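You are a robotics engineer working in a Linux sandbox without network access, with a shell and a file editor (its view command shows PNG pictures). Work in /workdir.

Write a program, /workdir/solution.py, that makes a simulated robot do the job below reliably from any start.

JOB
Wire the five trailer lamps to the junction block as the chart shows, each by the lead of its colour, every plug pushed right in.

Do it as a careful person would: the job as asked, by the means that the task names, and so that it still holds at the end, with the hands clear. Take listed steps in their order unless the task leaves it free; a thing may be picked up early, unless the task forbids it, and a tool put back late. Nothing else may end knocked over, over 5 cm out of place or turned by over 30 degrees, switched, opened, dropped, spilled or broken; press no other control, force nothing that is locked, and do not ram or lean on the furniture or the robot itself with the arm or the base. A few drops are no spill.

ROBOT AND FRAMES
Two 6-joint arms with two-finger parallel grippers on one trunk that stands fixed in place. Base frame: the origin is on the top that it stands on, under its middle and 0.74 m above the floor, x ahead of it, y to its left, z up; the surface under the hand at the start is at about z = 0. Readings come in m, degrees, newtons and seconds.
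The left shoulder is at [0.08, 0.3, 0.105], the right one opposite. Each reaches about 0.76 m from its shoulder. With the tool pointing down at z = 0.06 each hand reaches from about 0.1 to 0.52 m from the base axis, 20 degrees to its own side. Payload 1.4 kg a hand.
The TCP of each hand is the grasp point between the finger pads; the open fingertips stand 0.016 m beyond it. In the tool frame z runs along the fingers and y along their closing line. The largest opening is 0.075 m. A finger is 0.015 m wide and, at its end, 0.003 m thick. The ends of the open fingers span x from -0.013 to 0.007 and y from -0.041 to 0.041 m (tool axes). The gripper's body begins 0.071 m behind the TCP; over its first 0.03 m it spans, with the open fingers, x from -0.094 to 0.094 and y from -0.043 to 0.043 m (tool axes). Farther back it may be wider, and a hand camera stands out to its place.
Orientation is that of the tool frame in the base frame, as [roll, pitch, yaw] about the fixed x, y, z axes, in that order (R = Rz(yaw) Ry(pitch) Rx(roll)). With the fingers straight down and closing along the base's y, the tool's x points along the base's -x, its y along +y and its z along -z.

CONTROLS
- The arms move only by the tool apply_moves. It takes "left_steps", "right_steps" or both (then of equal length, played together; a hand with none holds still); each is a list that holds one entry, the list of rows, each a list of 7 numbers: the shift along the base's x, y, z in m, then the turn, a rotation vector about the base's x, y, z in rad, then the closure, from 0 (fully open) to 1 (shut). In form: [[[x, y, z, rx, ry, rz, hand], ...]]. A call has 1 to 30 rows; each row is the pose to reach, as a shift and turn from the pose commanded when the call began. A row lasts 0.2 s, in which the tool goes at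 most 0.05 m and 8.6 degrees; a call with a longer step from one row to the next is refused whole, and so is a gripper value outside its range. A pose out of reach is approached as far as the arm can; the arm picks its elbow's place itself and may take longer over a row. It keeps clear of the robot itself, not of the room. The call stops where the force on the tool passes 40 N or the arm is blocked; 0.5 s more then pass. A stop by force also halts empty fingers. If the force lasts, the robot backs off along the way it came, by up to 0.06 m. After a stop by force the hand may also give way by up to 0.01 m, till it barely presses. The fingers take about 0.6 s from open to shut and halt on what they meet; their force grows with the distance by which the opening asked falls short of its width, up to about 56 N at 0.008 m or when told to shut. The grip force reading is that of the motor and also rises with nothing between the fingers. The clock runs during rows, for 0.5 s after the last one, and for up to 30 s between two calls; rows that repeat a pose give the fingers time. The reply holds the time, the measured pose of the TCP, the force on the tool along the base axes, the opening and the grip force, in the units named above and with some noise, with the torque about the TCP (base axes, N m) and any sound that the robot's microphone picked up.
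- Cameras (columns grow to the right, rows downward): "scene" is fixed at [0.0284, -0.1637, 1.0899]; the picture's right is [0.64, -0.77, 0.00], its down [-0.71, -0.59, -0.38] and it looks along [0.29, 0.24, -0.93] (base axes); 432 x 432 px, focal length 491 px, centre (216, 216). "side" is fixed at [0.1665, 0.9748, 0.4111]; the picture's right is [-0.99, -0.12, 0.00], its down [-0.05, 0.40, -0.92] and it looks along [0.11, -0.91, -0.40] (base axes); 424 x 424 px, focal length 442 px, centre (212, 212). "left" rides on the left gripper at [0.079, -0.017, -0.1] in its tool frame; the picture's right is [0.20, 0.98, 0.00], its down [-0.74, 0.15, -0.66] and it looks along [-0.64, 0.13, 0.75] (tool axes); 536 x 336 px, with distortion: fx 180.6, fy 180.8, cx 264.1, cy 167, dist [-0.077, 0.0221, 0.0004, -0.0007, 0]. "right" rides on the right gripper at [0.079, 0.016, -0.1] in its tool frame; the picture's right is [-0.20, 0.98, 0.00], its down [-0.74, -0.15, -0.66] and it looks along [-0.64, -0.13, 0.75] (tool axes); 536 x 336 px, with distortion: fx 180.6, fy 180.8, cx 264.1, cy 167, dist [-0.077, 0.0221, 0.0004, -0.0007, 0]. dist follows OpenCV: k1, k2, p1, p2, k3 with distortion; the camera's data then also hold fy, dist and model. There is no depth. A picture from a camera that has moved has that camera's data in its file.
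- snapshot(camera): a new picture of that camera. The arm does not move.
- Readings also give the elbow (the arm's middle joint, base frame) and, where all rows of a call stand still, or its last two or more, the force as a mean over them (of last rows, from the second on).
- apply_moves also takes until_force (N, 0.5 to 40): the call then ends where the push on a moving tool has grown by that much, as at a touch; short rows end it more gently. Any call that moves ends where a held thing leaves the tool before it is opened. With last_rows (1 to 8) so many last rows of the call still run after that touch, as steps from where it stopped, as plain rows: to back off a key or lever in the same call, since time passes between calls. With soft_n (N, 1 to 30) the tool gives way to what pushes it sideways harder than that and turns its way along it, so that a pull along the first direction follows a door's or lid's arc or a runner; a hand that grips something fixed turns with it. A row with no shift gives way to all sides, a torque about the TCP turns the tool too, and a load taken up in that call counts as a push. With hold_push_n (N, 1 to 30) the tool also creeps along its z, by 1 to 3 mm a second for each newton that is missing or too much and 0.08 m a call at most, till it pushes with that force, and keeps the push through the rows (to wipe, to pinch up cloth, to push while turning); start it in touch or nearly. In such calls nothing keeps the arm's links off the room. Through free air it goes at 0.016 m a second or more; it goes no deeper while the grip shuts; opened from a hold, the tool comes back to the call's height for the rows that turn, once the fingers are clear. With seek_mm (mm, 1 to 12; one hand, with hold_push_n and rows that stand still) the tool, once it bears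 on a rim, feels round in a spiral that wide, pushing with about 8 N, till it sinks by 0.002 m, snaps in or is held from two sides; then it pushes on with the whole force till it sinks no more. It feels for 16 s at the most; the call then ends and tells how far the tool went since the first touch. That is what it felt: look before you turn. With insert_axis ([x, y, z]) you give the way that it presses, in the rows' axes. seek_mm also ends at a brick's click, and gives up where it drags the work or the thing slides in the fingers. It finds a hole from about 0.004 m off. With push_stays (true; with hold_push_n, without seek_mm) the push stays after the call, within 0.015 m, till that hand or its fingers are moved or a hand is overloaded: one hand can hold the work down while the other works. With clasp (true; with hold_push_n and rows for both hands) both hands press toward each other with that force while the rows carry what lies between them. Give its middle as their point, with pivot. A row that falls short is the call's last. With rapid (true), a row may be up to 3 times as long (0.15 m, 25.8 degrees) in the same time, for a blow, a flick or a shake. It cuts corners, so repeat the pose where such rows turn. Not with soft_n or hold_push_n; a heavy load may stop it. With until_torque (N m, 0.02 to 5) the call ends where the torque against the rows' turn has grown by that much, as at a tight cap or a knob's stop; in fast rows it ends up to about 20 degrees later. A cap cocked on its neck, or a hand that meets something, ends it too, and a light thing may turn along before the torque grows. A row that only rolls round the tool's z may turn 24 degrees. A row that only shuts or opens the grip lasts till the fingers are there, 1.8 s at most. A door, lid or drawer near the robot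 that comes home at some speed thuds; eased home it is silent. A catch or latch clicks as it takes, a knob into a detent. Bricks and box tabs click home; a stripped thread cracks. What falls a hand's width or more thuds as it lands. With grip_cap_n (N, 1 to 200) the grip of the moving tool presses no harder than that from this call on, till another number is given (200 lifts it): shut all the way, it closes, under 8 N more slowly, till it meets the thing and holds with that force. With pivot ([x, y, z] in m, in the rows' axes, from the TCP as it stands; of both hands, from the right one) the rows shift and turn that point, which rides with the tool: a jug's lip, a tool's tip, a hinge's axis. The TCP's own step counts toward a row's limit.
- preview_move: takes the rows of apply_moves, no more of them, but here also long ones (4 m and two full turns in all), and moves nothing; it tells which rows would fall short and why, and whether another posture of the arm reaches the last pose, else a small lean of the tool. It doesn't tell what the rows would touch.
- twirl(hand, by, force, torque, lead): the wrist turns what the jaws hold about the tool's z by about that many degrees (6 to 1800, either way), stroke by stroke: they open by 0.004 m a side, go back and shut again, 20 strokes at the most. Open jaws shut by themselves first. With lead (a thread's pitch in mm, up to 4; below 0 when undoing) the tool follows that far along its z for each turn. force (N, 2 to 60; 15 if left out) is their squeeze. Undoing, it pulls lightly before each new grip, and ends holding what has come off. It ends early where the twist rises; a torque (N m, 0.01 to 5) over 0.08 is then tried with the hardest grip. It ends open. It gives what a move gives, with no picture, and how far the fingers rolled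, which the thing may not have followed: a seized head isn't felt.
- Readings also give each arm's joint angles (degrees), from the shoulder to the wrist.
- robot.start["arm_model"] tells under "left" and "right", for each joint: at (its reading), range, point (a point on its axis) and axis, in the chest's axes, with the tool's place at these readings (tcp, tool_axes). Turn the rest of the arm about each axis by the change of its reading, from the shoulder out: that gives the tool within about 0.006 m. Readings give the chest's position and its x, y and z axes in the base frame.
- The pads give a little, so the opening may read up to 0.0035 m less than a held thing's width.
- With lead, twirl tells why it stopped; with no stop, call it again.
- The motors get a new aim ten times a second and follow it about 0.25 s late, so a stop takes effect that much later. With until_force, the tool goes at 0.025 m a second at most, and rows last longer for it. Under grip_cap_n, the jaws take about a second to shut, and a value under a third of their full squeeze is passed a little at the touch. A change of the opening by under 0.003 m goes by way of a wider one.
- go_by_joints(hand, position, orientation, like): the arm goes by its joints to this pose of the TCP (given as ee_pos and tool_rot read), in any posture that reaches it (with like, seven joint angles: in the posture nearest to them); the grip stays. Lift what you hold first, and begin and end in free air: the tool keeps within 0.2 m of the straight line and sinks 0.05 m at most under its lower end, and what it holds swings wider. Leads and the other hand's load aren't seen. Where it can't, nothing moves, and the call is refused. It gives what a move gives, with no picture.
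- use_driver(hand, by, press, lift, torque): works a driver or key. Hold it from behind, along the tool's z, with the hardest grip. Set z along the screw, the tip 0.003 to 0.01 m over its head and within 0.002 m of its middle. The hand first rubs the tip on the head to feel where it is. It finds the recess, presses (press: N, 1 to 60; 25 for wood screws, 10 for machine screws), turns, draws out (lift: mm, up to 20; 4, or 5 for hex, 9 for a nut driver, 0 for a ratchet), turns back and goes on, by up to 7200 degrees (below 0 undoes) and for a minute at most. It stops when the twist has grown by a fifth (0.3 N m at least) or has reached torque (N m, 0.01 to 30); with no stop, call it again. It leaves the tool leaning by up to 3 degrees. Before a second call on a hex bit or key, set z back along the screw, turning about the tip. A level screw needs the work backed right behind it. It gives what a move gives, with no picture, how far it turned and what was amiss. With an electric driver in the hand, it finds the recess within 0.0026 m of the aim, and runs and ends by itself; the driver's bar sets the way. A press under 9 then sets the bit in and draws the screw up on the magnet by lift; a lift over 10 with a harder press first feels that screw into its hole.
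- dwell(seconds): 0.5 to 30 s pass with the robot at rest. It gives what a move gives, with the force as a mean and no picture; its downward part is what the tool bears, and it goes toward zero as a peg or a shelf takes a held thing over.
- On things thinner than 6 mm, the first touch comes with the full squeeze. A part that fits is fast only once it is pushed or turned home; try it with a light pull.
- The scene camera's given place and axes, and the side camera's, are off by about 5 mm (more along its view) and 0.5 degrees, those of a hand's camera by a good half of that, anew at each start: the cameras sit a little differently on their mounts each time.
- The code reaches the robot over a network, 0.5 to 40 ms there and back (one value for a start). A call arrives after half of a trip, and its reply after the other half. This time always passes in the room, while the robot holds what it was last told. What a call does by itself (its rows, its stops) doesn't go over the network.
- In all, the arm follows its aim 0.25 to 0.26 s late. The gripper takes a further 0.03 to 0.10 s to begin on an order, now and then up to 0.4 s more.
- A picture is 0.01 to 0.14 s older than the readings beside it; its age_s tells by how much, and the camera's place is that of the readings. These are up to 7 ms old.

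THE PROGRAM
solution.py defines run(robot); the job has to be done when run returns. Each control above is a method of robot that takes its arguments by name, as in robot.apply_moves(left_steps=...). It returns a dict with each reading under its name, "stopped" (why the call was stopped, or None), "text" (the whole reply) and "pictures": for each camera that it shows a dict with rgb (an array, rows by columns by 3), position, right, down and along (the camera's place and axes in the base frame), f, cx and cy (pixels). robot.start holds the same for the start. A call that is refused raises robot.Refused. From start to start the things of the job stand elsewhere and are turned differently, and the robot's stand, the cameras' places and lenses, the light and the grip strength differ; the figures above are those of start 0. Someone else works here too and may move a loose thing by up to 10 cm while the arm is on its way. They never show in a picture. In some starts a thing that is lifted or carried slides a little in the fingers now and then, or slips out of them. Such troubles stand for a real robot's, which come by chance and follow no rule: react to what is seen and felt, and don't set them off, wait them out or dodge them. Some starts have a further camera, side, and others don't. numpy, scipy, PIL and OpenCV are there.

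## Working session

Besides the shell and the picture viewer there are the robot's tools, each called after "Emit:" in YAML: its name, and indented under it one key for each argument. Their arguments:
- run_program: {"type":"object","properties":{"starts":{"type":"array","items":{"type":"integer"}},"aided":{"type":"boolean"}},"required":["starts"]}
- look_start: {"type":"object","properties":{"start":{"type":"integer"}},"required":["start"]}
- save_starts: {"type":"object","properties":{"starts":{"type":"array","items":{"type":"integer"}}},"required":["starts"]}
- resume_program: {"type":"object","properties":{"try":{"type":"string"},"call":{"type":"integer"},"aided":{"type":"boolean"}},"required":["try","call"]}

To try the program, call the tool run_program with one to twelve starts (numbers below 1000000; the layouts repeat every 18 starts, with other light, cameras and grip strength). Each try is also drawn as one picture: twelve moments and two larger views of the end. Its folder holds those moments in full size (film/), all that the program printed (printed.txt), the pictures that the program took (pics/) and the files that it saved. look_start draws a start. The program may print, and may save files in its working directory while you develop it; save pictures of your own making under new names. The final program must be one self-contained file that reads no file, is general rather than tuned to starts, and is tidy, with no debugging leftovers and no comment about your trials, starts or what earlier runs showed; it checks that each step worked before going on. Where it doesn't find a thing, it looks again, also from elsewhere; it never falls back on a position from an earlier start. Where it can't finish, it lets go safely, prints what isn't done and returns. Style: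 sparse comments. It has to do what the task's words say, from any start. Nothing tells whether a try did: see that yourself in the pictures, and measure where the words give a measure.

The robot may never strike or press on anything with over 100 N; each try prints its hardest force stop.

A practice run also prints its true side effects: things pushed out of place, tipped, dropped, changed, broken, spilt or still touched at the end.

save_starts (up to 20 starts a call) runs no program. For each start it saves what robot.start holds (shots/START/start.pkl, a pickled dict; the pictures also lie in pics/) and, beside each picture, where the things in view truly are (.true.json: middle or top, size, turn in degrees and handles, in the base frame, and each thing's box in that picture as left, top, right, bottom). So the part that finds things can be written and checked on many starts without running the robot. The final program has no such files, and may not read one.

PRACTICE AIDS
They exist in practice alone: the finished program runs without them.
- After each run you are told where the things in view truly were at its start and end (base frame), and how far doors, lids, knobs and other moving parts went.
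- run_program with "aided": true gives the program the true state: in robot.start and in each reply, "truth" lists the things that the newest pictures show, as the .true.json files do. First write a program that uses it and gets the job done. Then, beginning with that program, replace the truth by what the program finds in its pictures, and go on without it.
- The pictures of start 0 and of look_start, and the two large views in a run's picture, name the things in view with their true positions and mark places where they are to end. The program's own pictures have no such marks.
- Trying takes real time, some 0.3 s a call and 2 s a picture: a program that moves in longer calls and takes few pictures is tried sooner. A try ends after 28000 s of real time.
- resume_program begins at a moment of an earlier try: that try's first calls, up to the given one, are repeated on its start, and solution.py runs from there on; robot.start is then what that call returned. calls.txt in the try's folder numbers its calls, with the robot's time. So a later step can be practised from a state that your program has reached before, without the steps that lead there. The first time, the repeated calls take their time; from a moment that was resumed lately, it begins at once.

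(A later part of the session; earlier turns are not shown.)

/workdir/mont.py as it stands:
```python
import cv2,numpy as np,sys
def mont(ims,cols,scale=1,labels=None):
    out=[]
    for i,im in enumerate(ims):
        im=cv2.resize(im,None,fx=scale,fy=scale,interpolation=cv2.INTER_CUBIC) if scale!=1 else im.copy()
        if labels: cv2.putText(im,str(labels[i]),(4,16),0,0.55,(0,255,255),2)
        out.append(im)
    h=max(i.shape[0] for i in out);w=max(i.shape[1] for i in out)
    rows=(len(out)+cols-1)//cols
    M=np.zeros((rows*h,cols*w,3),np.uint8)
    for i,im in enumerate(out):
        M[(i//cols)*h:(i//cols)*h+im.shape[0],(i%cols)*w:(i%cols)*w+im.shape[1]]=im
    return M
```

Emit:
run_program:
  starts: [0,1,4,6,8,13]
  aided: true

```text
start 0: the program ran to its end; ended at 52 s after 63 calls; force stops 0; side effects: none; picture: runs/003_start0/film.png
truly, at the start (base frame, m): yellow lead middle [0.389, 0.022, 0.003]; yellow plug middle [0.396, 0.323, 0.007], turned -39.0 degrees; yellow plug middle [0.381, -0.279, 0.007], turned -5.0 degrees; white lead middle [0.169, 0.188, 0.003]; white plug middle [0.183, 0.488, 0.007], turned -2.0 degrees; white plug middle [0.156, -0.112, 0.007], turned -5.0 degrees; brown lead middle [0.365, 0.134, 0.003]; brown plug middle [0.366, 0.435, 0.007], turned -4.0 degrees; brown plug middle [0.363, -0.167, 0.007], turned -3.0 degrees; green lead middle [0.298, -0.081, 0.004]; green plug middle [0.245, 0.213, 0.007], turned 179.0 degrees; green plug middle [0.343, -0.376, 0.007], turned -5.0 degrees; blue lead middle [0.281, 0.121, 0.003]; blue plug middle [0.302, 0.421, 0.007], turned -152.0 degrees; blue plug middle [0.263, -0.178, 0.007], turned -79.0 degrees; wiring chart middle [0.648, 0.11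, 0.133], turned -92.0 degrees
truly, at the end (base frame, m): yellow lead middle [0.389, 0.022, 0.003]; yellow plug middle [0.396, 0.323, 0.007], turned -39.0 degrees; yellow plug middle [0.381, -0.279, 0.007], turned -5.0 degrees; white lead middle [0.169, 0.188, 0.003]; white plug middle [0.183, 0.488, 0.007], turned -2.0 degrees; white plug middle [0.156, -0.112, 0.007], turned -5.0 degrees; brown lead middle [0.365, 0.134, 0.003]; brown plug middle [0.366, 0.435, 0.007], turned -4.0 degrees; green lead middle [0.298, -0.081, 0.004]; green plug middle [0.245, 0.213, 0.007], turned 179.0 degrees; green plug middle [0.343, -0.376, 0.007], turned -5.0 degrees; blue lead middle [0.281, 0.121, 0.003]; blue plug middle [0.302, 0.421, 0.007], turned -152.0 degrees; wiring chart middle [0.648, 0.11, 0.133], turned -92.0 degrees
9.8 -2. ] rot [1.  0.5 3.2] F [2.7, -0.9, 1.5] w 0.0747 0.1 q [-43.0, -1.2, 0.0, 100.6, 81.6, 89.7, -46.2] stopped in row 6 (right hand): the arm was blocked (forearm on something outside); the commanded pose is now the measured one []
snap scene  1.3 ['stopped', 'text', 'taken', 'truth', 'pictures']
snap side  1.0 ['stopped', 'text', 'taken', 'truth', 'pictures']
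 left t 37.8 real 2.5 cmd [0.3  0.15 0.06] err mm [-2.2 -1.7 -1.5] rot [-0.3  0.1 -0.2] F [-3.6, 2.7, -0.6] w 0.0129 0.1 q [28.1, 12.2, 0.0, 106.3, 61.4, 89.7, 28.0] None []
 right t 41.1 real 2.9 cmd [ 0.3  -0.08  0.06] err mm [ 9.3 17.6 -2.1] rot [-0.4 -1.2  2.7] F [1.6, 1.4, 1.8] w 0.0747 0.0 q [35.8, 4.3, 0.0, 117.8, 36.3, 62.2, -52.0] None []
snap right other 2.0 ['stopped', 'text', 'taken', 'truth', 'pictures']
 left t 44.2 real 3.0 cmd [0.3  0.15 0.06] err mm [-0.3 -0.4 -0.8] rot [-0.1  0.2  0.2] F [1.9, -1.8, 0.5] w 0.0129 0.0 q [38.9, 10.0, 0.0, 108.9, 61.3, 89.8, -50.8] None []
snap right other 1.6 ['stopped', 'text', 'taken', 'truth', 'pictures']
 left t 45.8 real 1.6 cmd [0.3  0.15 0.06] err mm [-0.2 -0.3 -0.5] rot [-0.   0.2 -0. ] F [1.5, 0.0, 0.6] w 0.0752 0.0 q [38.9, 10.0, 0.0, 108.8, 61.4, 89.8, -51.1] None []
snap right other 1.8 ['stopped', 'text', 'taken', 'truth', 'pictures']
 left t 46.9 real 1.0 cmd [0.3  0.15 0.06] err mm [-0.3 -0.3 -0.5] rot [-0.   0.2 -0. ] F [1.0, 0.0, 0.1] w 0.0752 0.1 q [38.9, 10.0, 0.0, 108.8, 61.4, 89.8, -51.1] None []
snap left fingers 1.7 ['stopped', 'text', 'taken', 'truth', 'pictures']
 left t 48.2 real 1.1 cmd [0.3  0.15 0.06] err mm [-0.2 -0.3 -0.5] rot [-0.   0.2 -0. ] F [0.5, 0.5, 0.8] w 0.0378 0.1 q [38.9, 10.0, 0.0, 108.8, 61.4, 89.8, -51.1] None []
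snap left fingers 1.2 ['stopped', 'text', 'taken', 'truth', 'pictures']
 left t 49.6 real 1.3 cmd [0.3  0.15 0.06] err mm [-0.2 -0.3 -0.6] rot [-0.   0.3 -0. ] F [0.0, 1.1, 0.5] w 0.0228 0.1 q [38.9, 10.0, 0.0, 108.8, 61.4, 89.8, -51.1] None []
snap left fingers 1.2 ['stopped', 'text', 'taken', 'truth', 'pictures']
 left t 51.0 real 1.2 cmd [0.3  0.15 0.06] err mm [-0.2 -0.3 -0.6] rot [-0.   0.3 -0. ] F [0.0, 0.6, 0.1] w 0.013 0.1 q [38.9, 10.0, 0.0, 108.8, 61.4, 89.8, -51.1] None []
snap left fingers 1.3 ['stopped', 'text', 'taken', 'truth', 'pictures']
 left t 52.3 real 1.3 cmd [0.3  0.15 0.06] err mm [-0.2 -0.3 -0.6] rot [-0.   0.3 -0. ] F [0.7, 0.1, -1.0] w 0.0 42.8 q [38.9, 10.0, 0.0, 108.8, 61.4, 89.8, -51.1] None []
snap left fingers 1.7 ['stopped', 'text', 'taken', 'truth', 'pictures']

start 1: the program ran to its end; ended at 52 s after 63 calls; force stops 0; side effects: none; picture: runs/003_start1/film.png
truly, at the start (base frame, m): yellow lead middle [0.391, -0.013, 0.003]; yellow plug middle [0.394, 0.288, 0.007], turned -12.0 degrees; yellow plug middle [0.387, -0.313, 0.007], turned -3.0 degrees; white lead middle [0.168, 0.053, 0.005]; white plug middle [0.196, 0.352, 0.007], turned -179.0 degrees; white plug middle [0.162, -0.245, 0.007], turned 9.0 degrees; brown lead middle [0.378, 0.14, 0.003]; brown plug middle [0.37, 0.441, 0.007], turned 25.0 degrees; brown plug middle [0.374, -0.16, 0.007], turned 17.0 degrees; green lead middle [0.184, 0.111, 0.005]; green plug middle [0.131, 0.404, 0.007], turned 179.0 degrees; green plug middle [0.259, -0.18, 0.007], turned 10.0 degrees; blue lead middle [0.318, 0.102, 0.003]; blue plug middle [0.339, 0.402, 0.007], turned -146.0 degrees; blue plug middle [0.297, -0.198, 0.007], turned -9.0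 degrees; wiring chart middle [0.65, 0.043, 0.133], turned -92.0 degrees
truly, at the end (base frame, m): yellow lead middle [0.391, -0.013, 0.003]; yellow plug middle [0.394, 0.288, 0.007], turned -12.0 degrees; yellow plug middle [0.387, -0.313, 0.007], turned -3.0 degrees; white lead middle [0.168, 0.053, 0.005]; white plug middle [0.196, 0.352, 0.007], turned -179.0 degrees; white plug middle [0.162, -0.245, 0.007], turned 9.0 degrees; brown lead middle [0.378, 0.14, 0.003]; brown plug middle [0.37, 0.441, 0.007], turned 25.0 degrees; brown plug middle [0.374, -0.16, 0.007], turned 17.0 degrees; green lead middle [0.184, 0.111, 0.005]; green plug middle [0.131, 0.404, 0.007], turned 179.0 degrees; green plug middle [0.259, -0.18, 0.007], turned 10.0 degrees; blue lead middle [0.318, 0.102, 0.003]; blue plug middle [0.339, 0.402, 0.007], turned -146.0 degrees; blue plug middle [0.297, -0.198, 0.007], turned -9.0 degrees; wiring chart middle [0.65, 0.043, 0.133], turned -92.0 degrees
p right board 1.3 ['stopped', 'text', 'taken', 'truth', 'pictures']
 right t 35.3 real 1.6 cmd [ 0.2  -0.5   0.15] err mm [ 0.8 -0.6  0. ] rot [-0.2 -0.4 -0. ] F [-2.7, 2.5, -1.7] w 0.0747 0.0 q [-47.4, -0.1, 0.0, 99.0, 80.7, 89.9, -47.5] None []
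snap scene  1.4 ['stopped', 'text', 'taken', 'truth', 'pictures']
snap side  0.9 ['stopped', 'text', 'taken', 'truth', 'pictures']
 left t 37.7 real 2.0 cmd [0.3  0.15 0.06] err mm [-1.4 -1.2  0.2] rot [-0.3  0.  -0.3] F [-4.5, 2.4, -1.7] w 0.0123 0.2 q [28.1, 12.2, 0.0, 105.9, 61.8, 89.8, 27.7] None []
 right t 40.8 real 2.7 cmd [ 0.3  -0.08  0.06] err mm [-0.1 -0.9 -0.3] rot [-0.3  0.2  0. ] F [-4.1, -2.3, -2.5] w 0.0747 0.1 q [33.8, 0.6, 0.0, 121.3, 37.2, 61.8, -50.8] None []
snap right other 1.8 ['stopped', 'text', 'taken', 'truth', 'pictures']
 left t 43.9 real 2.5 cmd [0.3  0.15 0.06] err mm [-0.2  0.5 -0.2] rot [0.2 0.3 0.2] F [1.6, -0.6, 0.4] w 0.0123 0.1 q [38.9, 10.0, 0.0, 108.7, 61.6, 90.0, -50.9] None []
snap right other 1.3 ['stopped', 'text', 'taken', 'truth', 'pictures']
 left t 45.5 real 1.2 cmd [0.3  0.15 0.06] err mm [-0.1 -0.1  0.7] rot [-0.1  0.  -0.1] F [-1.0, 2.2, 0.3] w 0.0749 0.1 q [38.9, 9.6, 0.0, 108.9, 61.4, 90.0, -51.1] None []
snap right other 1.4 ['stopped', 'text', 'taken', 'truth', 'pictures']
 left t 46.6 real 1.0 cmd [0.3  0.15 0.06] err mm [-0.1 -0.1  0.7] rot [-0.1  0.  -0.1] F [-0.8, 1.5, -0.1] w 0.0749 0.0 q [39.0, 9.6, 0.0, 108.8, 61.4, 90.0, -51.1] None []
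snap left fingers 1.5 ['stopped', 'text', 'taken', 'truth', 'pictures']
 left t 48.0 real 1.1 cmd [0.3  0.15 0.06] err mm [0.1 0.1 0.3] rot [-0.1 -0.1  0. ] F [-1.3, 1.2, -0.6] w 0.0381 0.0 q [38.9, 9.6, 0.0, 108.9, 61.3, 90.0, -51.1] None []
snap left fingers 1.0 ['stopped', 'text', 'taken', 'truth', 'pictures']
 left t 49.3 real 1.1 cmd [0.3  0.15 0.06] err mm [0.1 0.  0.4] rot [-0.1 -0.1  0. ] F [0.5, 0.5, -1.1] w 0.023 0.1 q [38.9, 9.6, 0.0, 108.9, 61.3, 90.0, -51.1] None []
snap left fingers 1.1 ['stopped', 'text', 'taken', 'truth', 'pictures']
 left t 50.7 real 1.0 cmd [0.3  0.15 0.06] err mm [0.2 0.1 0.4] rot [-0.1 -0.1  0. ] F [0.2, 0.9, -0.7] w 0.0129 0.0 q [38.9, 9.6, 0.0, 108.9, 61.3, 90.0, -51.1] None []
snap left fingers 1.0 ['stopped', 'text', 'taken', 'truth', 'pictures']
 left t 52.0 real 1.1 cmd [0.3  0.15 0.06] err mm [0.2 0.1 0.4] rot [-0.1 -0.1  0. ] F [0.7, -0.1, 0.4] w 0.0 40.0 q [38.9, 9.6, 0.0, 108.9, 61.3, 90.0, -51.1] None []
snap left fingers 1.2 ['stopped', 'text', 'taken', 'truth', 'pictures']

start 4: the program ran to its end; ended at 52 s after 63 calls; force stops 0; side effects: none; picture: runs/003_start4/film.png
truly, at the start (base frame, m): yellow lead middle [0.354, -0.049, 0.003]; yellow plug middle [0.355, 0.252, 0.007], turned -38.0 degrees; yellow plug middle [0.353, -0.349, 0.007], turned -3.0 degrees; white lead middle [0.157, 0.132, 0.003]; white plug middle [0.173, 0.432, 0.007], turned -3.0 degrees; white plug middle [0.141, -0.168, 0.007], turned -6.0 degrees; brown lead middle [0.335, 0.113, 0.003]; brown plug middle [0.344, 0.413, 0.007], turned -6.0 degrees; brown plug middle [0.324, -0.188, 0.007], turned -5.0 degrees; green lead middle [0.173, -0.04, 0.003]; green plug middle [0.18, 0.261, 0.007], turned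 -4.0 degrees; green plug middle [0.167, -0.341, 0.007], turned -6.0 degrees; blue lead middle [0.258, 0.05, 0.003]; blue plug middle [0.277, 0.35, 0.007], turned -145.0 degrees; blue plug middle [0.24, -0.25, 0.007], turned -8.0 degrees; wiring chart middle [0.604, 0.04, 0.133], turned -90.0 degrees
truly, at the end (base frame, m): yellow lead middle [0.354, -0.049, 0.003]; yellow plug middle [0.355, 0.252, 0.007], turned -38.0 degrees; yellow plug middle [0.353, -0.349, 0.007], turned -3.0 degrees; white lead middle [0.157, 0.132, 0.003]; white plug middle [0.173, 0.432, 0.007], turned -3.0 degrees; white plug middle [0.141, -0.168, 0.007], turned -6.0 degrees; brown lead middle [0.335, 0.113, 0.003]; brown plug middle [0.344, 0.413, 0.007], turned -6.0 degrees; brown plug middle [0.324, -0.188, 0.007], turned -5.0 degrees; green lead middle [0.173, -0.04, 0.003]; green plug middle [0.18, 0.261, 0.007], turned -4.0 degrees; green plug middle [0.167, -0.341, 0.007], turned -6.0 degrees; blue lead middle [0.258, 0.05, 0.003]; blue plug middle [0.277, 0.35, 0.007], turned -145.0 degrees; blue plug middle [0.24, -0.25, 0.007], turned -8.0 degrees; wiring chart middle [0.604, 0.04, 0.133], turned -90.0 degrees
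1.1 ['stopped', 'text', 'taken', 'truth', 'pictures']
 right t 35.5 real 1.8 cmd [ 0.2  -0.5   0.15] err mm [-0.5  2.   1.2] rot [-0.  -0.3 -0.1] F [-4.2, 5.4, -3.4] w 0.075 0.1 q [-47.3, -0.4, 0.0, 99.0, 81.2, 89.8, -47.2] None []
snap scene  1.1 ['stopped', 'text', 'taken', 'truth', 'pictures']
snap side  0.8 ['stopped', 'text', 'taken', 'truth', 'pictures']
 left t 37.8 real 2.2 cmd [0.3  0.15 0.06] err mm [-0.6  0.1  1.8] rot [-0.5  0.3 -0.1] F [-4.2, 2.9, -2.0] w 0.0131 0.0 q [27.6, 12.3, 0.0, 105.5, 62.3, 89.4, 27.5] None []
 right t 41.0 real 2.8 cmd [ 0.3  -0.08  0.06] err mm [-1.7 -0.2 -0.5] rot [-0.2  0.1 -0.2] F [-3.6, -0.9, -1.3] w 0.075 0.1 q [34.1, 0.2, 0.0, 121.8, 36.7, 61.9, -50.3] None []
snap right other 1.8 ['stopped', 'text', 'taken', 'truth', 'pictures']
 left t 44.1 real 3.6 cmd [0.3  0.15 0.06] err mm [0.5 0.7 0.1] rot [-0.   0.2  0.3] F [-1.2, 0.2, -1.5] w 0.0131 0.1 q [38.7, 10.0, 0.0, 108.6, 61.6, 89.9, -51.0] None []
snap right other 1.4 ['stopped', 'text', 'taken', 'truth', 'pictures']
 left t 45.6 real 1.3 cmd [0.3  0.15 0.06] err mm [ 0.2  0.2 -0.2] rot [-0.   0.2 -0. ] F [0.8, 0.0, -0.1] w 0.0743 0.1 q [38.8, 10.0, 0.0, 108.7, 61.5, 89.9, -51.1] None []
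snap right other 1.6 ['stopped', 'text', 'taken', 'truth', 'pictures']
 left t 46.8 real 1.0 cmd [0.3  0.15 0.06] err mm [ 0.2  0.2 -0.2] rot [-0.   0.2 -0. ] F [1.3, 0.5, 0.4] w 0.0743 0.2 q [38.8, 10.0, 0.0, 108.7, 61.5, 89.9, -51.1] None []
snap left fingers 2.4 ['stopped', 'text', 'taken', 'truth', 'pictures']
 left t 48.1 real 1.3 cmd [0.3  0.15 0.06] err mm [ 0.2  0.3 -0.2] rot [-0.   0.2  0.1] F [0.1, 0.4, 0.3] w 0.0375 0.1 q [38.8, 10.0, 0.0, 108.7, 61.5, 89.9, -51.1] None []
snap left fingers 1.1 ['stopped', 'text', 'taken', 'truth', 'pictures']
 left t 49.5 real 1.1 cmd [0.3  0.15 0.06] err mm [ 0.2  0.4 -0.2] rot [-0.   0.2  0.1] F [0.4, 0.7, 0.0] w 0.0224 0.0 q [38.8, 10.0, 0.0, 108.7, 61.5, 89.9, -51.1] None []
snap left fingers 1.1 ['stopped', 'text', 'taken', 'truth', 'pictures']
 left t 50.8 real 1.1 cmd [0.3  0.15 0.06] err mm [ 0.3  0.4 -0.2] rot [-0.   0.2  0.1] F [-0.4, 0.4, 0.5] w 0.0125 0.1 q [38.8, 10.0, 0.0, 108.7, 61.5, 89.9, -51.1] None []
snap left fingers 1.2 ['stopped', 'text', 'taken', 'truth', 'pictures']
 left t 52.1 real 1.1 cmd [0.3  0.15 0.06] err mm [ 0.3  0.5 -0.2] rot [-0.   0.2  0.1] F [-0.5, 0.2, -0.7] w 0.0 38.9 q [38.8, 10.0, 0.0, 108.7, 61.5, 89.9, -51.1] None []
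snap left fingers 1.7 ['stopped', 'text', 'taken', 'truth', 'pictures']

start 6: the program ran to its end; ended at 52 s after 63 calls; force stops 0; side effects: none; picture: runs/003_start6/film.png
truly, at the start (base frame, m): yellow lead middle [0.393, -0.031, 0.004]; yellow plug middle [0.4, 0.269, 0.007], turned 170.0 degrees; yellow plug middle [0.39, -0.331, 0.007], turned 5.0 degrees; white lead middle [0.167, -0.071, 0.003]; white plug middle [0.163, 0.23, 0.007], turned 1.0 degrees; white plug middle [0.172, -0.372, 0.007], turned -2.0 degrees; brown lead middle [0.397, -0.113, 0.005]; brown plug middle [0.365, 0.186, 0.007], turned 178.0 degrees; brown plug middle [0.402, -0.411, 0.007], turned -7.0 degrees; green lead middle [0.226, -0.155, 0.003]; green plug middle [0.238, 0.145, 0.007], turned -5.0 degrees; blue lead middle [0.276, -0.027, 0.003]; blue plug middle [0.267, 0.273, 0.007], turned -140.0 degrees; blue plug middle [0.286, -0.328, 0.007], turned -3.0 degrees; wiring chart middle [0.649, -0.058, 0.133], turned -92.0 degrees
truly, at the end (base frame, m): yellow lead middle [0.393, -0.031, 0.004]; yellow plug middle [0.4, 0.269, 0.007], turned 170.0 degrees; white lead middle [0.167, -0.071, 0.003]; white plug middle [0.163, 0.23, 0.007], turned 1.0 degrees; white plug middle [0.172, -0.372, 0.007], turned -2.0 degrees; brown lead middle [0.397, -0.113, 0.005]; brown plug middle [0.365, 0.186, 0.007], turned 178.0 degrees; green lead middle [0.226, -0.155, 0.003]; green plug middle [0.238, 0.145, 0.007], turned -5.0 degrees; green plug middle [0.214, -0.456, 0.007], turned -8.0 degrees; blue lead middle [0.276, -0.027, 0.003]; blue plug middle [0.267, 0.273, 0.007], turned -140.0 degrees; blue plug middle [0.286, -0.328, 0.007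], turned -3.0 degrees; wiring chart middle [0.649, -0.058, 0.133], turned -92.0 degrees
28.1] None []
snap right board 1.3 ['stopped', 'text', 'taken', 'truth', 'pictures']
 right t 35.1 real 1.6 cmd [ 0.2  -0.5   0.15] err mm [0.4 0.4 0.4] rot [-0.2 -0.2  0.1] F [2.0, -1.0, 0.9] w 0.0749 0.0 q [-47.2, -0.2, 0.0, 99.0, 80.9, 90.0, -47.3] None []
snap scene  1.0 ['stopped', 'text', 'taken', 'truth', 'pictures']
snap side  0.7 ['stopped', 'text', 'taken', 'truth', 'pictures']
 left t 37.5 real 2.0 cmd [0.3  0.15 0.06] err mm [-2.9 -0.7  0.4] rot [-0.3 -0.1 -0. ] F [-4.2, 2.5, -2.0] w 0.0128 0.0 q [28.1, 11.8, 0.0, 106.3, 61.7, 89.8, 28.1] None []
 right t 40.6 real 2.7 cmd [ 0.3  -0.08  0.06] err mm [-0.2 -0.3 -0.5] rot [-0.3  0.2 -0.1] F [-4.7, -2.6, -1.5] w 0.0749 0.2 q [33.8, 0.7, 0.0, 121.2, 37.1, 61.7, -50.8] None []
snap right other 1.7 ['stopped', 'text', 'taken', 'truth', 'pictures']
 left t 43.8 real 2.6 cmd [0.3  0.15 0.06] err mm [-0.5  0.7 -0.4] rot [0.1 0.1 0.4] F [-1.2, 0.3, -1.1] w 0.0128 0.1 q [38.9, 9.8, 0.0, 109.0, 61.4, 90.0, -50.7] None []
snap right other 1.2 ['stopped', 'text', 'taken', 'truth', 'pictures']
 left t 45.3 real 1.2 cmd [0.3  0.15 0.06] err mm [0.3 0.4 0.2] rot [0.1 0.  0.1] F [-0.1, -0.1, -0.2] w 0.075 0.0 q [38.9, 9.8, 0.0, 108.9, 61.4, 90.0, -51.0] None []
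snap right other 1.3 ['stopped', 'text', 'taken', 'truth', 'pictures']
 left t 46.5 real 1.0 cmd [0.3  0.15 0.06] err mm [0.3 0.4 0.2] rot [0.1 0.  0.1] F [0.0, 0.3, -0.5] w 0.075 0.0 q [38.9, 9.8, 0.0, 108.9, 61.4, 90.0, -51.0] None []
snap left fingers 1.4 ['stopped', 'text', 'taken', 'truth', 'pictures']
 left t 47.8 real 1.1 cmd [0.3  0.15 0.06] err mm [0.2 0.4 0.2] rot [0.1 0.  0.1] F [-0.3, 0.5, -0.3] w 0.0378 0.1 q [38.9, 9.8, 0.0, 108.9, 61.4, 90.0, -51.0] None []
snap left fingers 1.1 ['stopped', 'text', 'taken', 'truth', 'pictures']
 left t 49.1 real 1.1 cmd [0.3  0.15 0.06] err mm [0.2 0.3 0.2] rot [-0.   0.   0.1] F [-0.5, -0.1, 0.7] w 0.0229 0.0 q [38.9, 9.8, 0.0, 108.9, 61.4, 90.0, -51.0] None []
snap left fingers 1.1 ['stopped', 'text', 'taken', 'truth', 'pictures']
 left t 50.5 real 1.1 cmd [0.3  0.15 0.06] err mm [0.2 0.3 0.3] rot [-0.   0.   0.1] F [-0.1, -0.5, -0.1] w 0.013 0.1 q [38.9, 9.8, 0.0, 108.9, 61.4, 90.0, -51.0] None []
snap left fingers 1.0 ['stopped', 'text', 'taken', 'truth', 'pictures']
 left t 51.8 real 1.0 cmd [0.3  0.15 0.06] err mm [0.2 0.2 0.3] rot [-0.   0.   0.1] F [-0.2, 0.1, 0.4] w 0.0 39.1 q [38.9, 9.8, 0.0, 108.9, 61.4, 90.0, -51.0] None []
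snap left fingers 1.2 ['stopped', 'text', 'taken', 'truth', 'pictures']

start 8: the program ran to its end; ended at 52 s after 63 calls; force stops 0; side effects: none; picture: runs/003_start8/film.png
truly, at the start (base frame, m): yellow lead middle [0.206, 0.078, 0.003]; yellow plug middle [0.205, 0.379, 0.007], turned 35.0 degrees; yellow plug middle [0.207, -0.222, 0.007], turned -24.0 degrees; white lead middle [0.117, 0.106, 0.003]; white plug middle [0.119, 0.407, 0.007], turned 11.0 degrees; white plug middle [0.118, -0.195, 0.007], turned 3.0 degrees; brown lead middle [0.283, 0.032, 0.003]; brown plug middle [0.272, 0.332, 0.007], turned 65.0 degrees; brown plug middle [0.292, -0.269, 0.007], turned 52.0 degrees; green lead middle [0.13, -0.085, 0.003]; green plug middle [0.13, 0.214, 0.007], turned -7.0 degrees; green plug middle [0.128, -0.386, 0.007], turned -12.0 degrees; blue lead middle [0.22, -0.085, 0.003]; blue plug middle [0.222, 0.213, 0.007], turned -175.0 degrees; blue plug middle [0.174, -0.38, 0.007], turned 125.0 degrees; wiring chart middle [0.543, -0.02, 0.133], turned -90.0 degrees
truly, at the end (base frame, m): yellow lead middle [0.206, 0.078, 0.003]; yellow plug middle [0.205, 0.379, 0.007], turned 35.0 degrees; yellow plug middle [0.207, -0.222, 0.007], turned -24.0 degrees; white lead middle [0.117, 0.106, 0.003]; white plug middle [0.118, -0.195, 0.007], turned 3.0 degrees; brown lead middle [0.283, 0.032, 0.003]; brown plug middle [0.272, 0.332, 0.007], turned 65.0 degrees; brown plug middle [0.292, -0.269, 0.007], turned 52.0 degrees; green lead middle [0.13, -0.085, 0.003]; green plug middle [0.13, 0.214, 0.007], turned -7.0 degrees; green plug middle [0.128, -0.386, 0.007], turned -12.0 degrees; blue lead middle [0.22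, -0.085, 0.003]; blue plug middle [0.222, 0.213, 0.007], turned -175.0 degrees; blue plug middle [0.174, -0.38, 0.007], turned 125.0 degrees; wiring chart middle [0.543, -0.02, 0.133], turned -90.0 degrees
ard 1.1 ['stopped', 'text', 'taken', 'truth', 'pictures']
 right t 35.2 real 1.5 cmd [ 0.2  -0.5   0.15] err mm [ 0.8 -0.3 -0.5] rot [-0.1 -0.2 -0. ] F [-3.8, 3.0, -3.2] w 0.0749 0.1 q [-47.3, 0.1, 0.0, 98.9, 80.8, 89.9, -47.3] None []
snap scene  1.0 ['stopped', 'text', 'taken', 'truth', 'pictures']
snap side  0.8 ['stopped', 'text', 'taken', 'truth', 'pictures']
 left t 37.6 real 2.3 cmd [0.3  0.15 0.06] err mm [-2.2 -3.6  0.1] rot [-0.4  0.3  0.1] F [-4.7, 2.9, -0.8] w 0.0125 0.0 q [28.3, 12.4, 0.0, 105.7, 62.0, 89.5, 28.4] None []
 right t 40.7 real 2.8 cmd [ 0.3  -0.08  0.06] err mm [-9.5 -6.7 -0.5] rot [-1.   2.6 -0.6] F [0.0, -0.5, 5.6] w 0.0747 0.0 q [33.5, 0.1, 0.0, 121.4, 39.6, 61.2, -50.1] None []
snap right other 2.1 ['stopped', 'text', 'taken', 'truth', 'pictures']
 left t 43.8 real 3.8 cmd [0.3  0.15 0.06] err mm [-0.9  0.5 -0.8] rot [0.3 0.2 0.2] F [3.2, -1.7, 0.3] w 0.0125 0.0 q [39.0, 10.0, 0.0, 108.9, 61.5, 90.1, -50.7] None []
snap right other 1.6 ['stopped', 'text', 'taken', 'truth', 'pictures']
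 left t 45.4 real 1.8 cmd [0.3  0.15 0.06] err mm [-19.8   3.8   3.3] rot [0.5 4.7 0.7] F [-8.8, -1.7, 8.7] w 0.0742 0.1 q [39.2, 9.5, 0.0, 108.8, 65.7, 87.4, -50.1] None []
snap right other 1.8 ['stopped', 'text', 'taken', 'truth', 'pictures']
 left t 46.5 real 1.3 cmd [0.3  0.15 0.06] err mm [-19.8   3.8   3.3] rot [0.5 4.7 0.7] F [-8.6, -2.1, 8.7] w 0.0742 0.0 q [39.2, 9.5, 0.0, 108.8, 65.7, 87.4, -50.1] None []
snap left fingers 1.6 ['stopped', 'text', 'taken', 'truth', 'pictures']
 left t 47.8 real 1.4 cmd [0.3  0.15 0.06] err mm [-3.1 -0.8  0.3] rot [-0.4  0.5  0.7] F [-1.7, -1.0, 1.3] w 0.0372 0.1 q [39.0, 9.6, 0.0, 109.0, 61.6, 89.4, -50.3] None []
snap left fingers 1.4 ['stopped', 'text', 'taken', 'truth', 'pictures']
 left t 49.2 real 1.2 cmd [0.3  0.15 0.06] err mm [-2.3 -0.9 -0.1] rot [-0.4  0.5  0.4] F [-0.4, -0.1, -0.9] w 0.0222 0.1 q [39.0, 9.7, 0.0, 108.9, 61.6, 89.4, -50.7] None []
snap left fingers 1.3 ['stopped', 'text', 'taken', 'truth', 'pictures']
 left t 50.3 real 1.0 cmd [0.3  0.15 0.06] err mm [-1.6  0.5  0.2] rot [-0.1  0.3  0.1] F [0.8, -1.1, 1.0] w 0.0135 0.0 q [38.9, 9.7, 0.0, 109.0, 61.6, 89.7, -51.0] None []
snap left fingers 1.1 ['stopped', 'text', 'taken', 'truth', 'pictures']
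 left t 51.6 real 1.2 cmd [0.3  0.15 0.06] err mm [-1.1  0.3  0.3] rot [0.1 0.1 0. ] F [-1.2, 1.6, 0.2] w 0.0 38.3 q [39.1, 9.8, 0.0, 108.8, 61.6, 90.0, -50.9] None []
snap left fingers 1.5 ['stopped', 'text', 'taken', 'truth', 'pictures']

start 13: the program ran to its end; ended at 53 s after 63 calls; force stops 0; side effects: none; picture: runs/003_start13/film.png
truly, at the start (base frame, m): yellow lead middle [0.368, 0.148, 0.005]; yellow plug middle [0.323, 0.445, 0.007], turned 157.0 degrees; yellow plug middle [0.434, -0.144, 0.019], turned 111.0 degrees; white lead middle [0.193, 0.142, 0.004]; white plug middle [0.172, 0.441, 0.007], turned 24.0 degrees; white plug middle [0.272, -0.14, 0.007], turned -58.0 degrees; brown lead middle [0.385, -0.045, 0.003]; brown plug middle [0.369, 0.255, 0.007], turned 40.0 degrees; brown plug middle [0.403, -0.345, 0.007], turned 84.0 degrees; green lead middle [0.365, -0.133, 0.005]; green plug middle [0.416, 0.162, 0.007], turned -164.0 degrees; green plug middle [0.302, -0.427, 0.007], turned -10.0 degrees; blue lead middle [0.237, 0.048, 0.003]; blue plug middle [0.297, 0.344, 0.007], turned 70.0 degrees; blue plug middle [0.175, -0.246, 0.007], turned 34.0 degrees; wiring chart middle [0.654, 0.04, 0.133], turned -90.0 degrees
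truly, at the end (base frame, m): yellow lead middle [0.368, 0.148, 0.005]; yellow plug middle [0.323, 0.445, 0.007], turned 157.0 degrees; yellow plug middle [0.434, -0.144, 0.019], turned 111.0 degrees; white lead middle [0.193, 0.142, 0.004]; white plug middle [0.172, 0.441, 0.007], turned 24.0 degrees; white plug middle [0.272, -0.14, 0.007], turned -58.0 degrees; brown lead middle [0.385, -0.045, 0.003]; brown plug middle [0.369, 0.255, 0.007], turned 40.0 degrees; green lead middle [0.365, -0.133, 0.005]; green plug middle [0.416, 0.162, 0.007], turned -164.0 degrees; green plug middle [0.302, -0.427, 0.007], turned -10.0 degrees; blue lead middle [0.237, 0.048, 0.003]; blue plug middle [0.297, 0.344, 0.007], turned 70.0 degrees; blue plug middle [0.175, -0.246, 0.007], turned 34.0 degrees; wiring chart middle [0.654, 0.04, 0.133], turned -90.0 degrees
oard 1.3 ['stopped', 'text', 'taken', 'truth', 'pictures']
 right t 36.1 real 1.7 cmd [ 0.2  -0.5   0.15] err mm [ 0.4 -2.5  1.8] rot [ 0.2 -0.2  0.1] F [-2.1, 3.3, -2.6] w 0.0749 0.0 q [-47.8, 0.6, 0.0, 97.8, 81.6, 89.7, -47.9] None []
snap scene  1.4 ['stopped', 'text', 'taken', 'truth', 'pictures']
snap side  1.1 ['stopped', 'text', 'taken', 'truth', 'pictures']
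 left t 38.5 real 2.1 cmd [0.3  0.15 0.06] err mm [-0.2  0.6 -1.2] rot [-0.4  0.1 -0.2] F [-3.7, 3.1, -0.6] w 0.0135 0.1 q [27.6, 12.3, 0.0, 106.2, 61.4, 89.6, 27.4] None []
 right t 41.7 real 3.0 cmd [ 0.3  -0.08  0.06] err mm [ 0.1  1.  -0.4] rot [-0.2  0.1 -0.2] F [-3.7, -2.7, -1.6] w 0.0749 0.1 q [34.0, 0.7, 0.0, 121.3, 36.7, 61.8, -50.3] None []
snap right other 2.1 ['stopped', 'text', 'taken', 'truth', 'pictures']
 left t 44.8 real 3.1 cmd [0.3  0.15 0.06] err mm [-0.4 -0.4  0.1] rot [0.2 0.3 0.1] F [3.6, -2.9, 0.8] w 0.0135 0.0 q [39.0, 10.0, 0.0, 108.6, 61.7, 89.9, -50.9] None []
snap right other 1.6 ['stopped', 'text', 'taken', 'truth', 'pictures']
 left t 46.4 real 1.7 cmd [0.3  0.15 0.06] err mm [ 0.1 -0.5  0.3] rot [ 0.   0.1 -0. ] F [0.8, -0.6, 0.1] w 0.0746 0.0 q [38.9, 9.9, 0.0, 108.7, 61.5, 89.9, -51.0] None []
snap right other 1.7 ['stopped', 'text', 'taken', 'truth', 'pictures']
 left t 47.6 real 0.9 cmd [0.3  0.15 0.06] err mm [ 0.1 -0.5  0.3] rot [ 0.   0.1 -0. ] F [0.2, 1.5, -0.2] w 0.0746 0.1 q [38.9, 9.9, 0.0, 108.7, 61.5, 89.9, -51.0] None []
snap left fingers 1.9 ['stopped', 'text', 'taken', 'truth', 'pictures']
 left t 49.0 real 1.2 cmd [0.3  0.15 0.06] err mm [ 0.2 -0.2  0.3] rot [ 0.   0.1 -0. ] F [-0.5, 0.1, -0.4] w 0.0376 0.0 q [38.9, 9.9, 0.0, 108.7, 61.5, 89.9, -51.0] None []
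snap left fingers 1.2 ['stopped', 'text', 'taken', 'truth', 'pictures']
 left t 50.4 real 1.2 cmd [0.3  0.15 0.06] err mm [ 0.2 -0.1  0.3] rot [-0.   0.1  0.1] F [0.6, -0.3, -0.4] w 0.0226 0.0 q [38.9, 9.9, 0.0, 108.7, 61.5, 89.9, -51.0] None []
snap left fingers 1.2 ['stopped', 'text', 'taken', 'truth', 'pictures']
 left t 51.7 real 1.1 cmd [0.3  0.15 0.06] err mm [ 0.2 -0.1  0.3] rot [-0.   0.1  0.1] F [-0.2, 0.6, 0.8] w 0.013 0.1 q [38.9, 9.9, 0.0, 108.7, 61.5, 89.9, -51.0] None []
snap left fingers 1.3 ['stopped', 'text', 'taken', 'truth', 'pictures']
 left t 53.1 real 1.2 cmd [0.3  0.15 0.06] err mm [0.3 0.  0.3] rot [-0.   0.1  0.1] F [-0.4, 0.8, -0.4] w 0.0 44.4 q [38.9, 9.9, 0.0, 108.7, 61.5, 89.9, -51.0] None []
snap left fingers 1.7 ['stopped', 'text', 'taken', 'truth', 'pictures']
```

```bash
cd /workdir; ls runs
```

```text
002_start0
003_start0
003_start1
003_start13
003_start4
003_start6
003_start8
```

```bash
cd /workdir && grep -B2 "blocked" runs/003_start0/printed.txt | cut -c1-250; cat > ld.py <<'E'
import pickle,glob,cv2,numpy as np
def pics(run,tag=None):
    L=pickle.load(open(f'runs/{run}/log.pkl','rb')); out=[]; last=None
    for t,r in L:
        if 'left_ee_pos' in r: last=r
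        if 'taken' in r and (tag is None or t==tag):
            for c,p in r['pictures'].items(): out.append((c,p,last,r))
    return out
E
python3 -c "
from mont import *
from ld import *
o=pics('003_start1','other'); print(o[0][3].keys(),o[0][3]['taken'],o[0][1].keys())
ims=[p['rgb'][:,60:480,::-1] for c,p,_,_ in o]
s=pics('003_start0','')
ims+=[cv2.resize(p['rgb'][:,:,::-1],(336,336)) for c,p,_,_ in s]
ims+=[cv2.imread('runs/003_start0/film/'+sorted(__import__('os').listdir('runs/003_start0/film'))[7])]
print(ims[-1].shape); ims[-1]=cv2.resize(ims[-1],(420,int(420*ims[-1].shape[0]/ims[-1].shape[1])))
cv2.imwrite('v/a.png',mont(ims,3,1.5))
"; ls runs/003_start0/film
```

```text
 right t 33.4 real 1.7 cmd [ 0.36 -0.3   0.1 ] err mm [-1.1 -1.1 -0.1] rot [ 0.1  0.  -0.3] F [-1.2, -0.2, -2.0] w 0.0747 0.1 q [1.1, 6.4, 0.0, 102.6, 62.3, 85.1, -28.3] None []
snap right board 1.3 ['stopped', 'text', 'taken', 'truth', 'pictures']
 right t 35.4 real 1.7 cmd [ 0.2  -0.5   0.15] err mm [ 8.1 19.8 -2. ] rot [1.  0.5 3.2] F [2.7, -0.9, 1.5] w 0.0747 0.1 q [-43.0, -1.2, 0.0, 100.6, 81.6, 89.7, -46.2] stopped in row 6 (right hand): the arm was blocked (forearm on something outside);
dict_keys(['stopped', 'text', 'taken', 'truth', 'pictures'])  dict_keys(['position', 'right', 'down', 'along', 'f', 'cx', 'cy', 'fy', 'dist', 'model', 'age_s', 'rgb'])
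(400, 640, 3)
00_0s.png
01_6s.png
02_11s.png
03_18s.png
04_24s.png
05_29s.png
06_35s.png
07_35s.png
08_41s.png
09_47s.png
10_52s.png
11_52s.png
```

View /workdir/v/a.png

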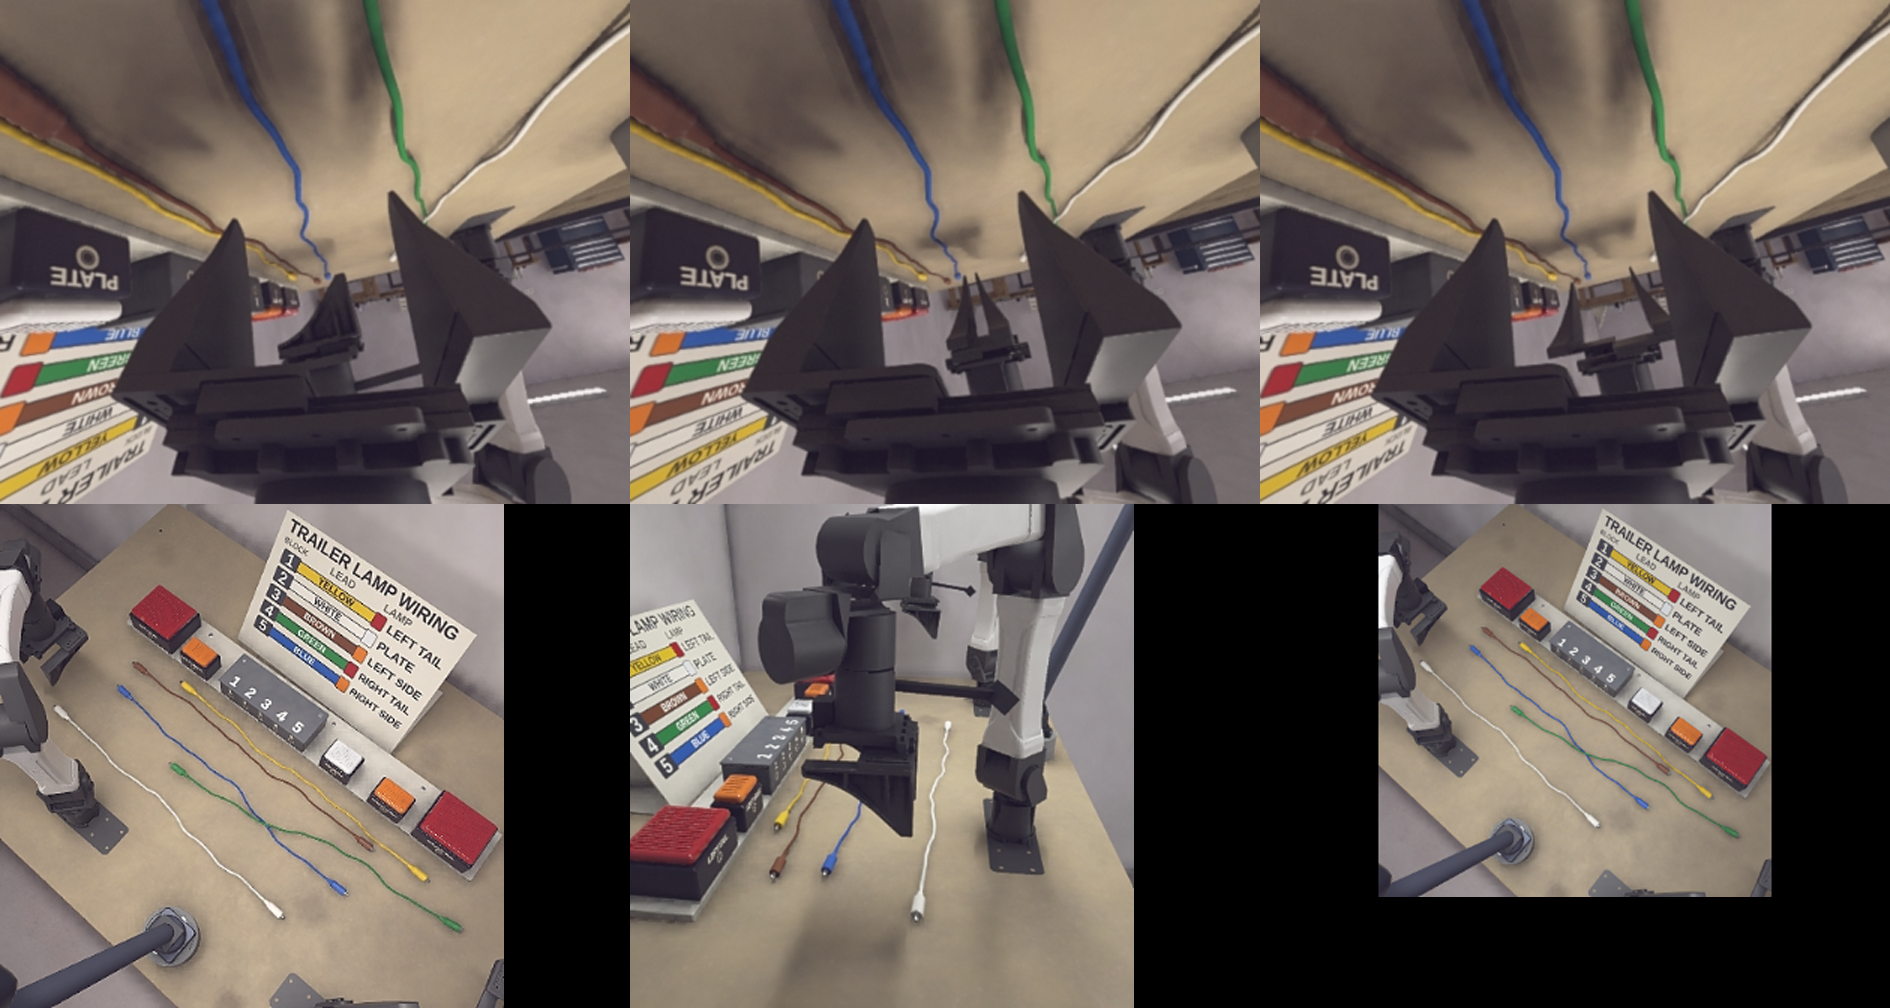

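```bash
cd /workdir && cat > geo.py <<'E'
import numpy as np,cv2
from scipy.spatial.transform import Rotation as Rot
def rpy(a): return Rot.from_euler('xyz',a,degrees=True).as_matrix()
class Cam:
    def __init__(s,p):
        s.rgb=p['rgb']; s.p=np.array(p['position'],float)
        R=np.array([p['right'],p['down'],p['along']],float).T
        u,_,v=np.linalg.svd(R); s.R=u@v
        s.K=np.array([[p['f'],0,p['cx']],[0,p.get('fy',p['f']),p['cy']],[0,0,1.]])
        s.d=np.array(p.get('dist',np.zeros(5)),float)
    def proj(s,P):
        q=(np.asarray(P,float)-s.p)@s.R
        z=np.maximum(q[...,2],1e-4); x=q[...,0]/z; y=q[...,1]/z
        r=np.minimum(x*x+y*y,9); k1,k2,p1,p2,k3=s.d
        f=1+r*(k1+r*(k2+r*k3))
        return np.stack([s.K[0,0]*(x*f+2*p1*x*y+p2*(r+2*x*x))+s.K[0,2],s.K[1,1]*(y*f+p1*(r+2*y*y)+2*p2*x*y)+s.K[1,2]],-1)
    def ray(s,uv):
        n=cv2.undistortPointsIter(np.asarray(uv,float).reshape(-1,1,2),s.K,s.d,None,None,(3,30,1e-8))[:,0]
        return np.c_[n,np.ones(len(n))]@s.R.T
    def warp(s,P,interp=cv2.INTER_CUBIC):
        uv=s.proj(P).astype(np.float32)
        return cv2.remap(s.rgb,uv[...,0],uv[...,1],interp)
def plane(o,a,b,na,nb):
    return np.array(o,float)+np.arange(na)[None,:,None]*np.array(a,float)+np.arange(nb)[:,None,None]*np.array(b,float)
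E
python3 -c "
from mont import *
from ld import *
from geo import *
ims=[]
for st,(cx,cy,yw) in {0:(0.648,0.11,-2),1:(0.65,0.043,-2),4:(0.604,0.04,0),6:(0.649,-0.058,-2),8:(0.543,-0.02,0),13:(0.654,0.04,0)}.items():
    c=Cam(pics(f'003_start{st}','')[0][1])
    R=Rot.from_euler('z',yw,degrees=True).as_matrix()
    P=plane([-0.07,0.45,0.058],[0,-0.0005,0],[-0.0005,0,0],1800,380)@R.T+[cx,cy,0]
    ims.append(c.warp(P)[:,:,::-1].copy())
M=mont(ims,1)
for x in range(0,1800,100): cv2.line(M,(x,0),(x,M.shape[0]),(0,255,0),1)
cv2.imwrite('v/a.png',cv2.resize(M,None,fx=0.8,fy=0.8,interpolation=cv2.INTER_AREA))
o=pics('003_start0','')
c=Cam(o[1][1]); L=o[1][2]; p=np.array(L['left_ee_pos']);R=rpy(L['left_tool_rot'])
im=c.warp(plane([-0.16,0.04,-0.28],[0.0005,0,0],[0,0,0.0005],640,620)@R.T+p)[:,:,::-1].copy()
o=pics('003_start1','other')
ims=[im]
for k in (0,1,2):
    c=Cam(o[k][1]); L=o[k][2]; p=np.array(L['left_ee_pos']);R=rpy(L['left_tool_rot'])
    P=plane([-0.16,0.0,-0.28],[0.0005,0,0],[0,0,0.0005],640,620) if k==0 else plane([-0.0,-0.16,-0.28],[0,0.0005,0],[0,0,0.0005],640,620)
    ims.append(c.warp(P@R.T+p)[:,:,::-1].copy())
for im in ims:
    for x in range(0,640,40): cv2.line(im,(x,0),(x,620),(0,255,0) if x!=320 else (0,0,255),1); cv2.line(im,(0,x),(640,x),(0,255,0) if x!=560 else (0,0,255),1)
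cv2.imwrite('v/b.png',mont([ims[0],ims[1][:,:],ims[3]],3))
"
```

```text
(no output)
```

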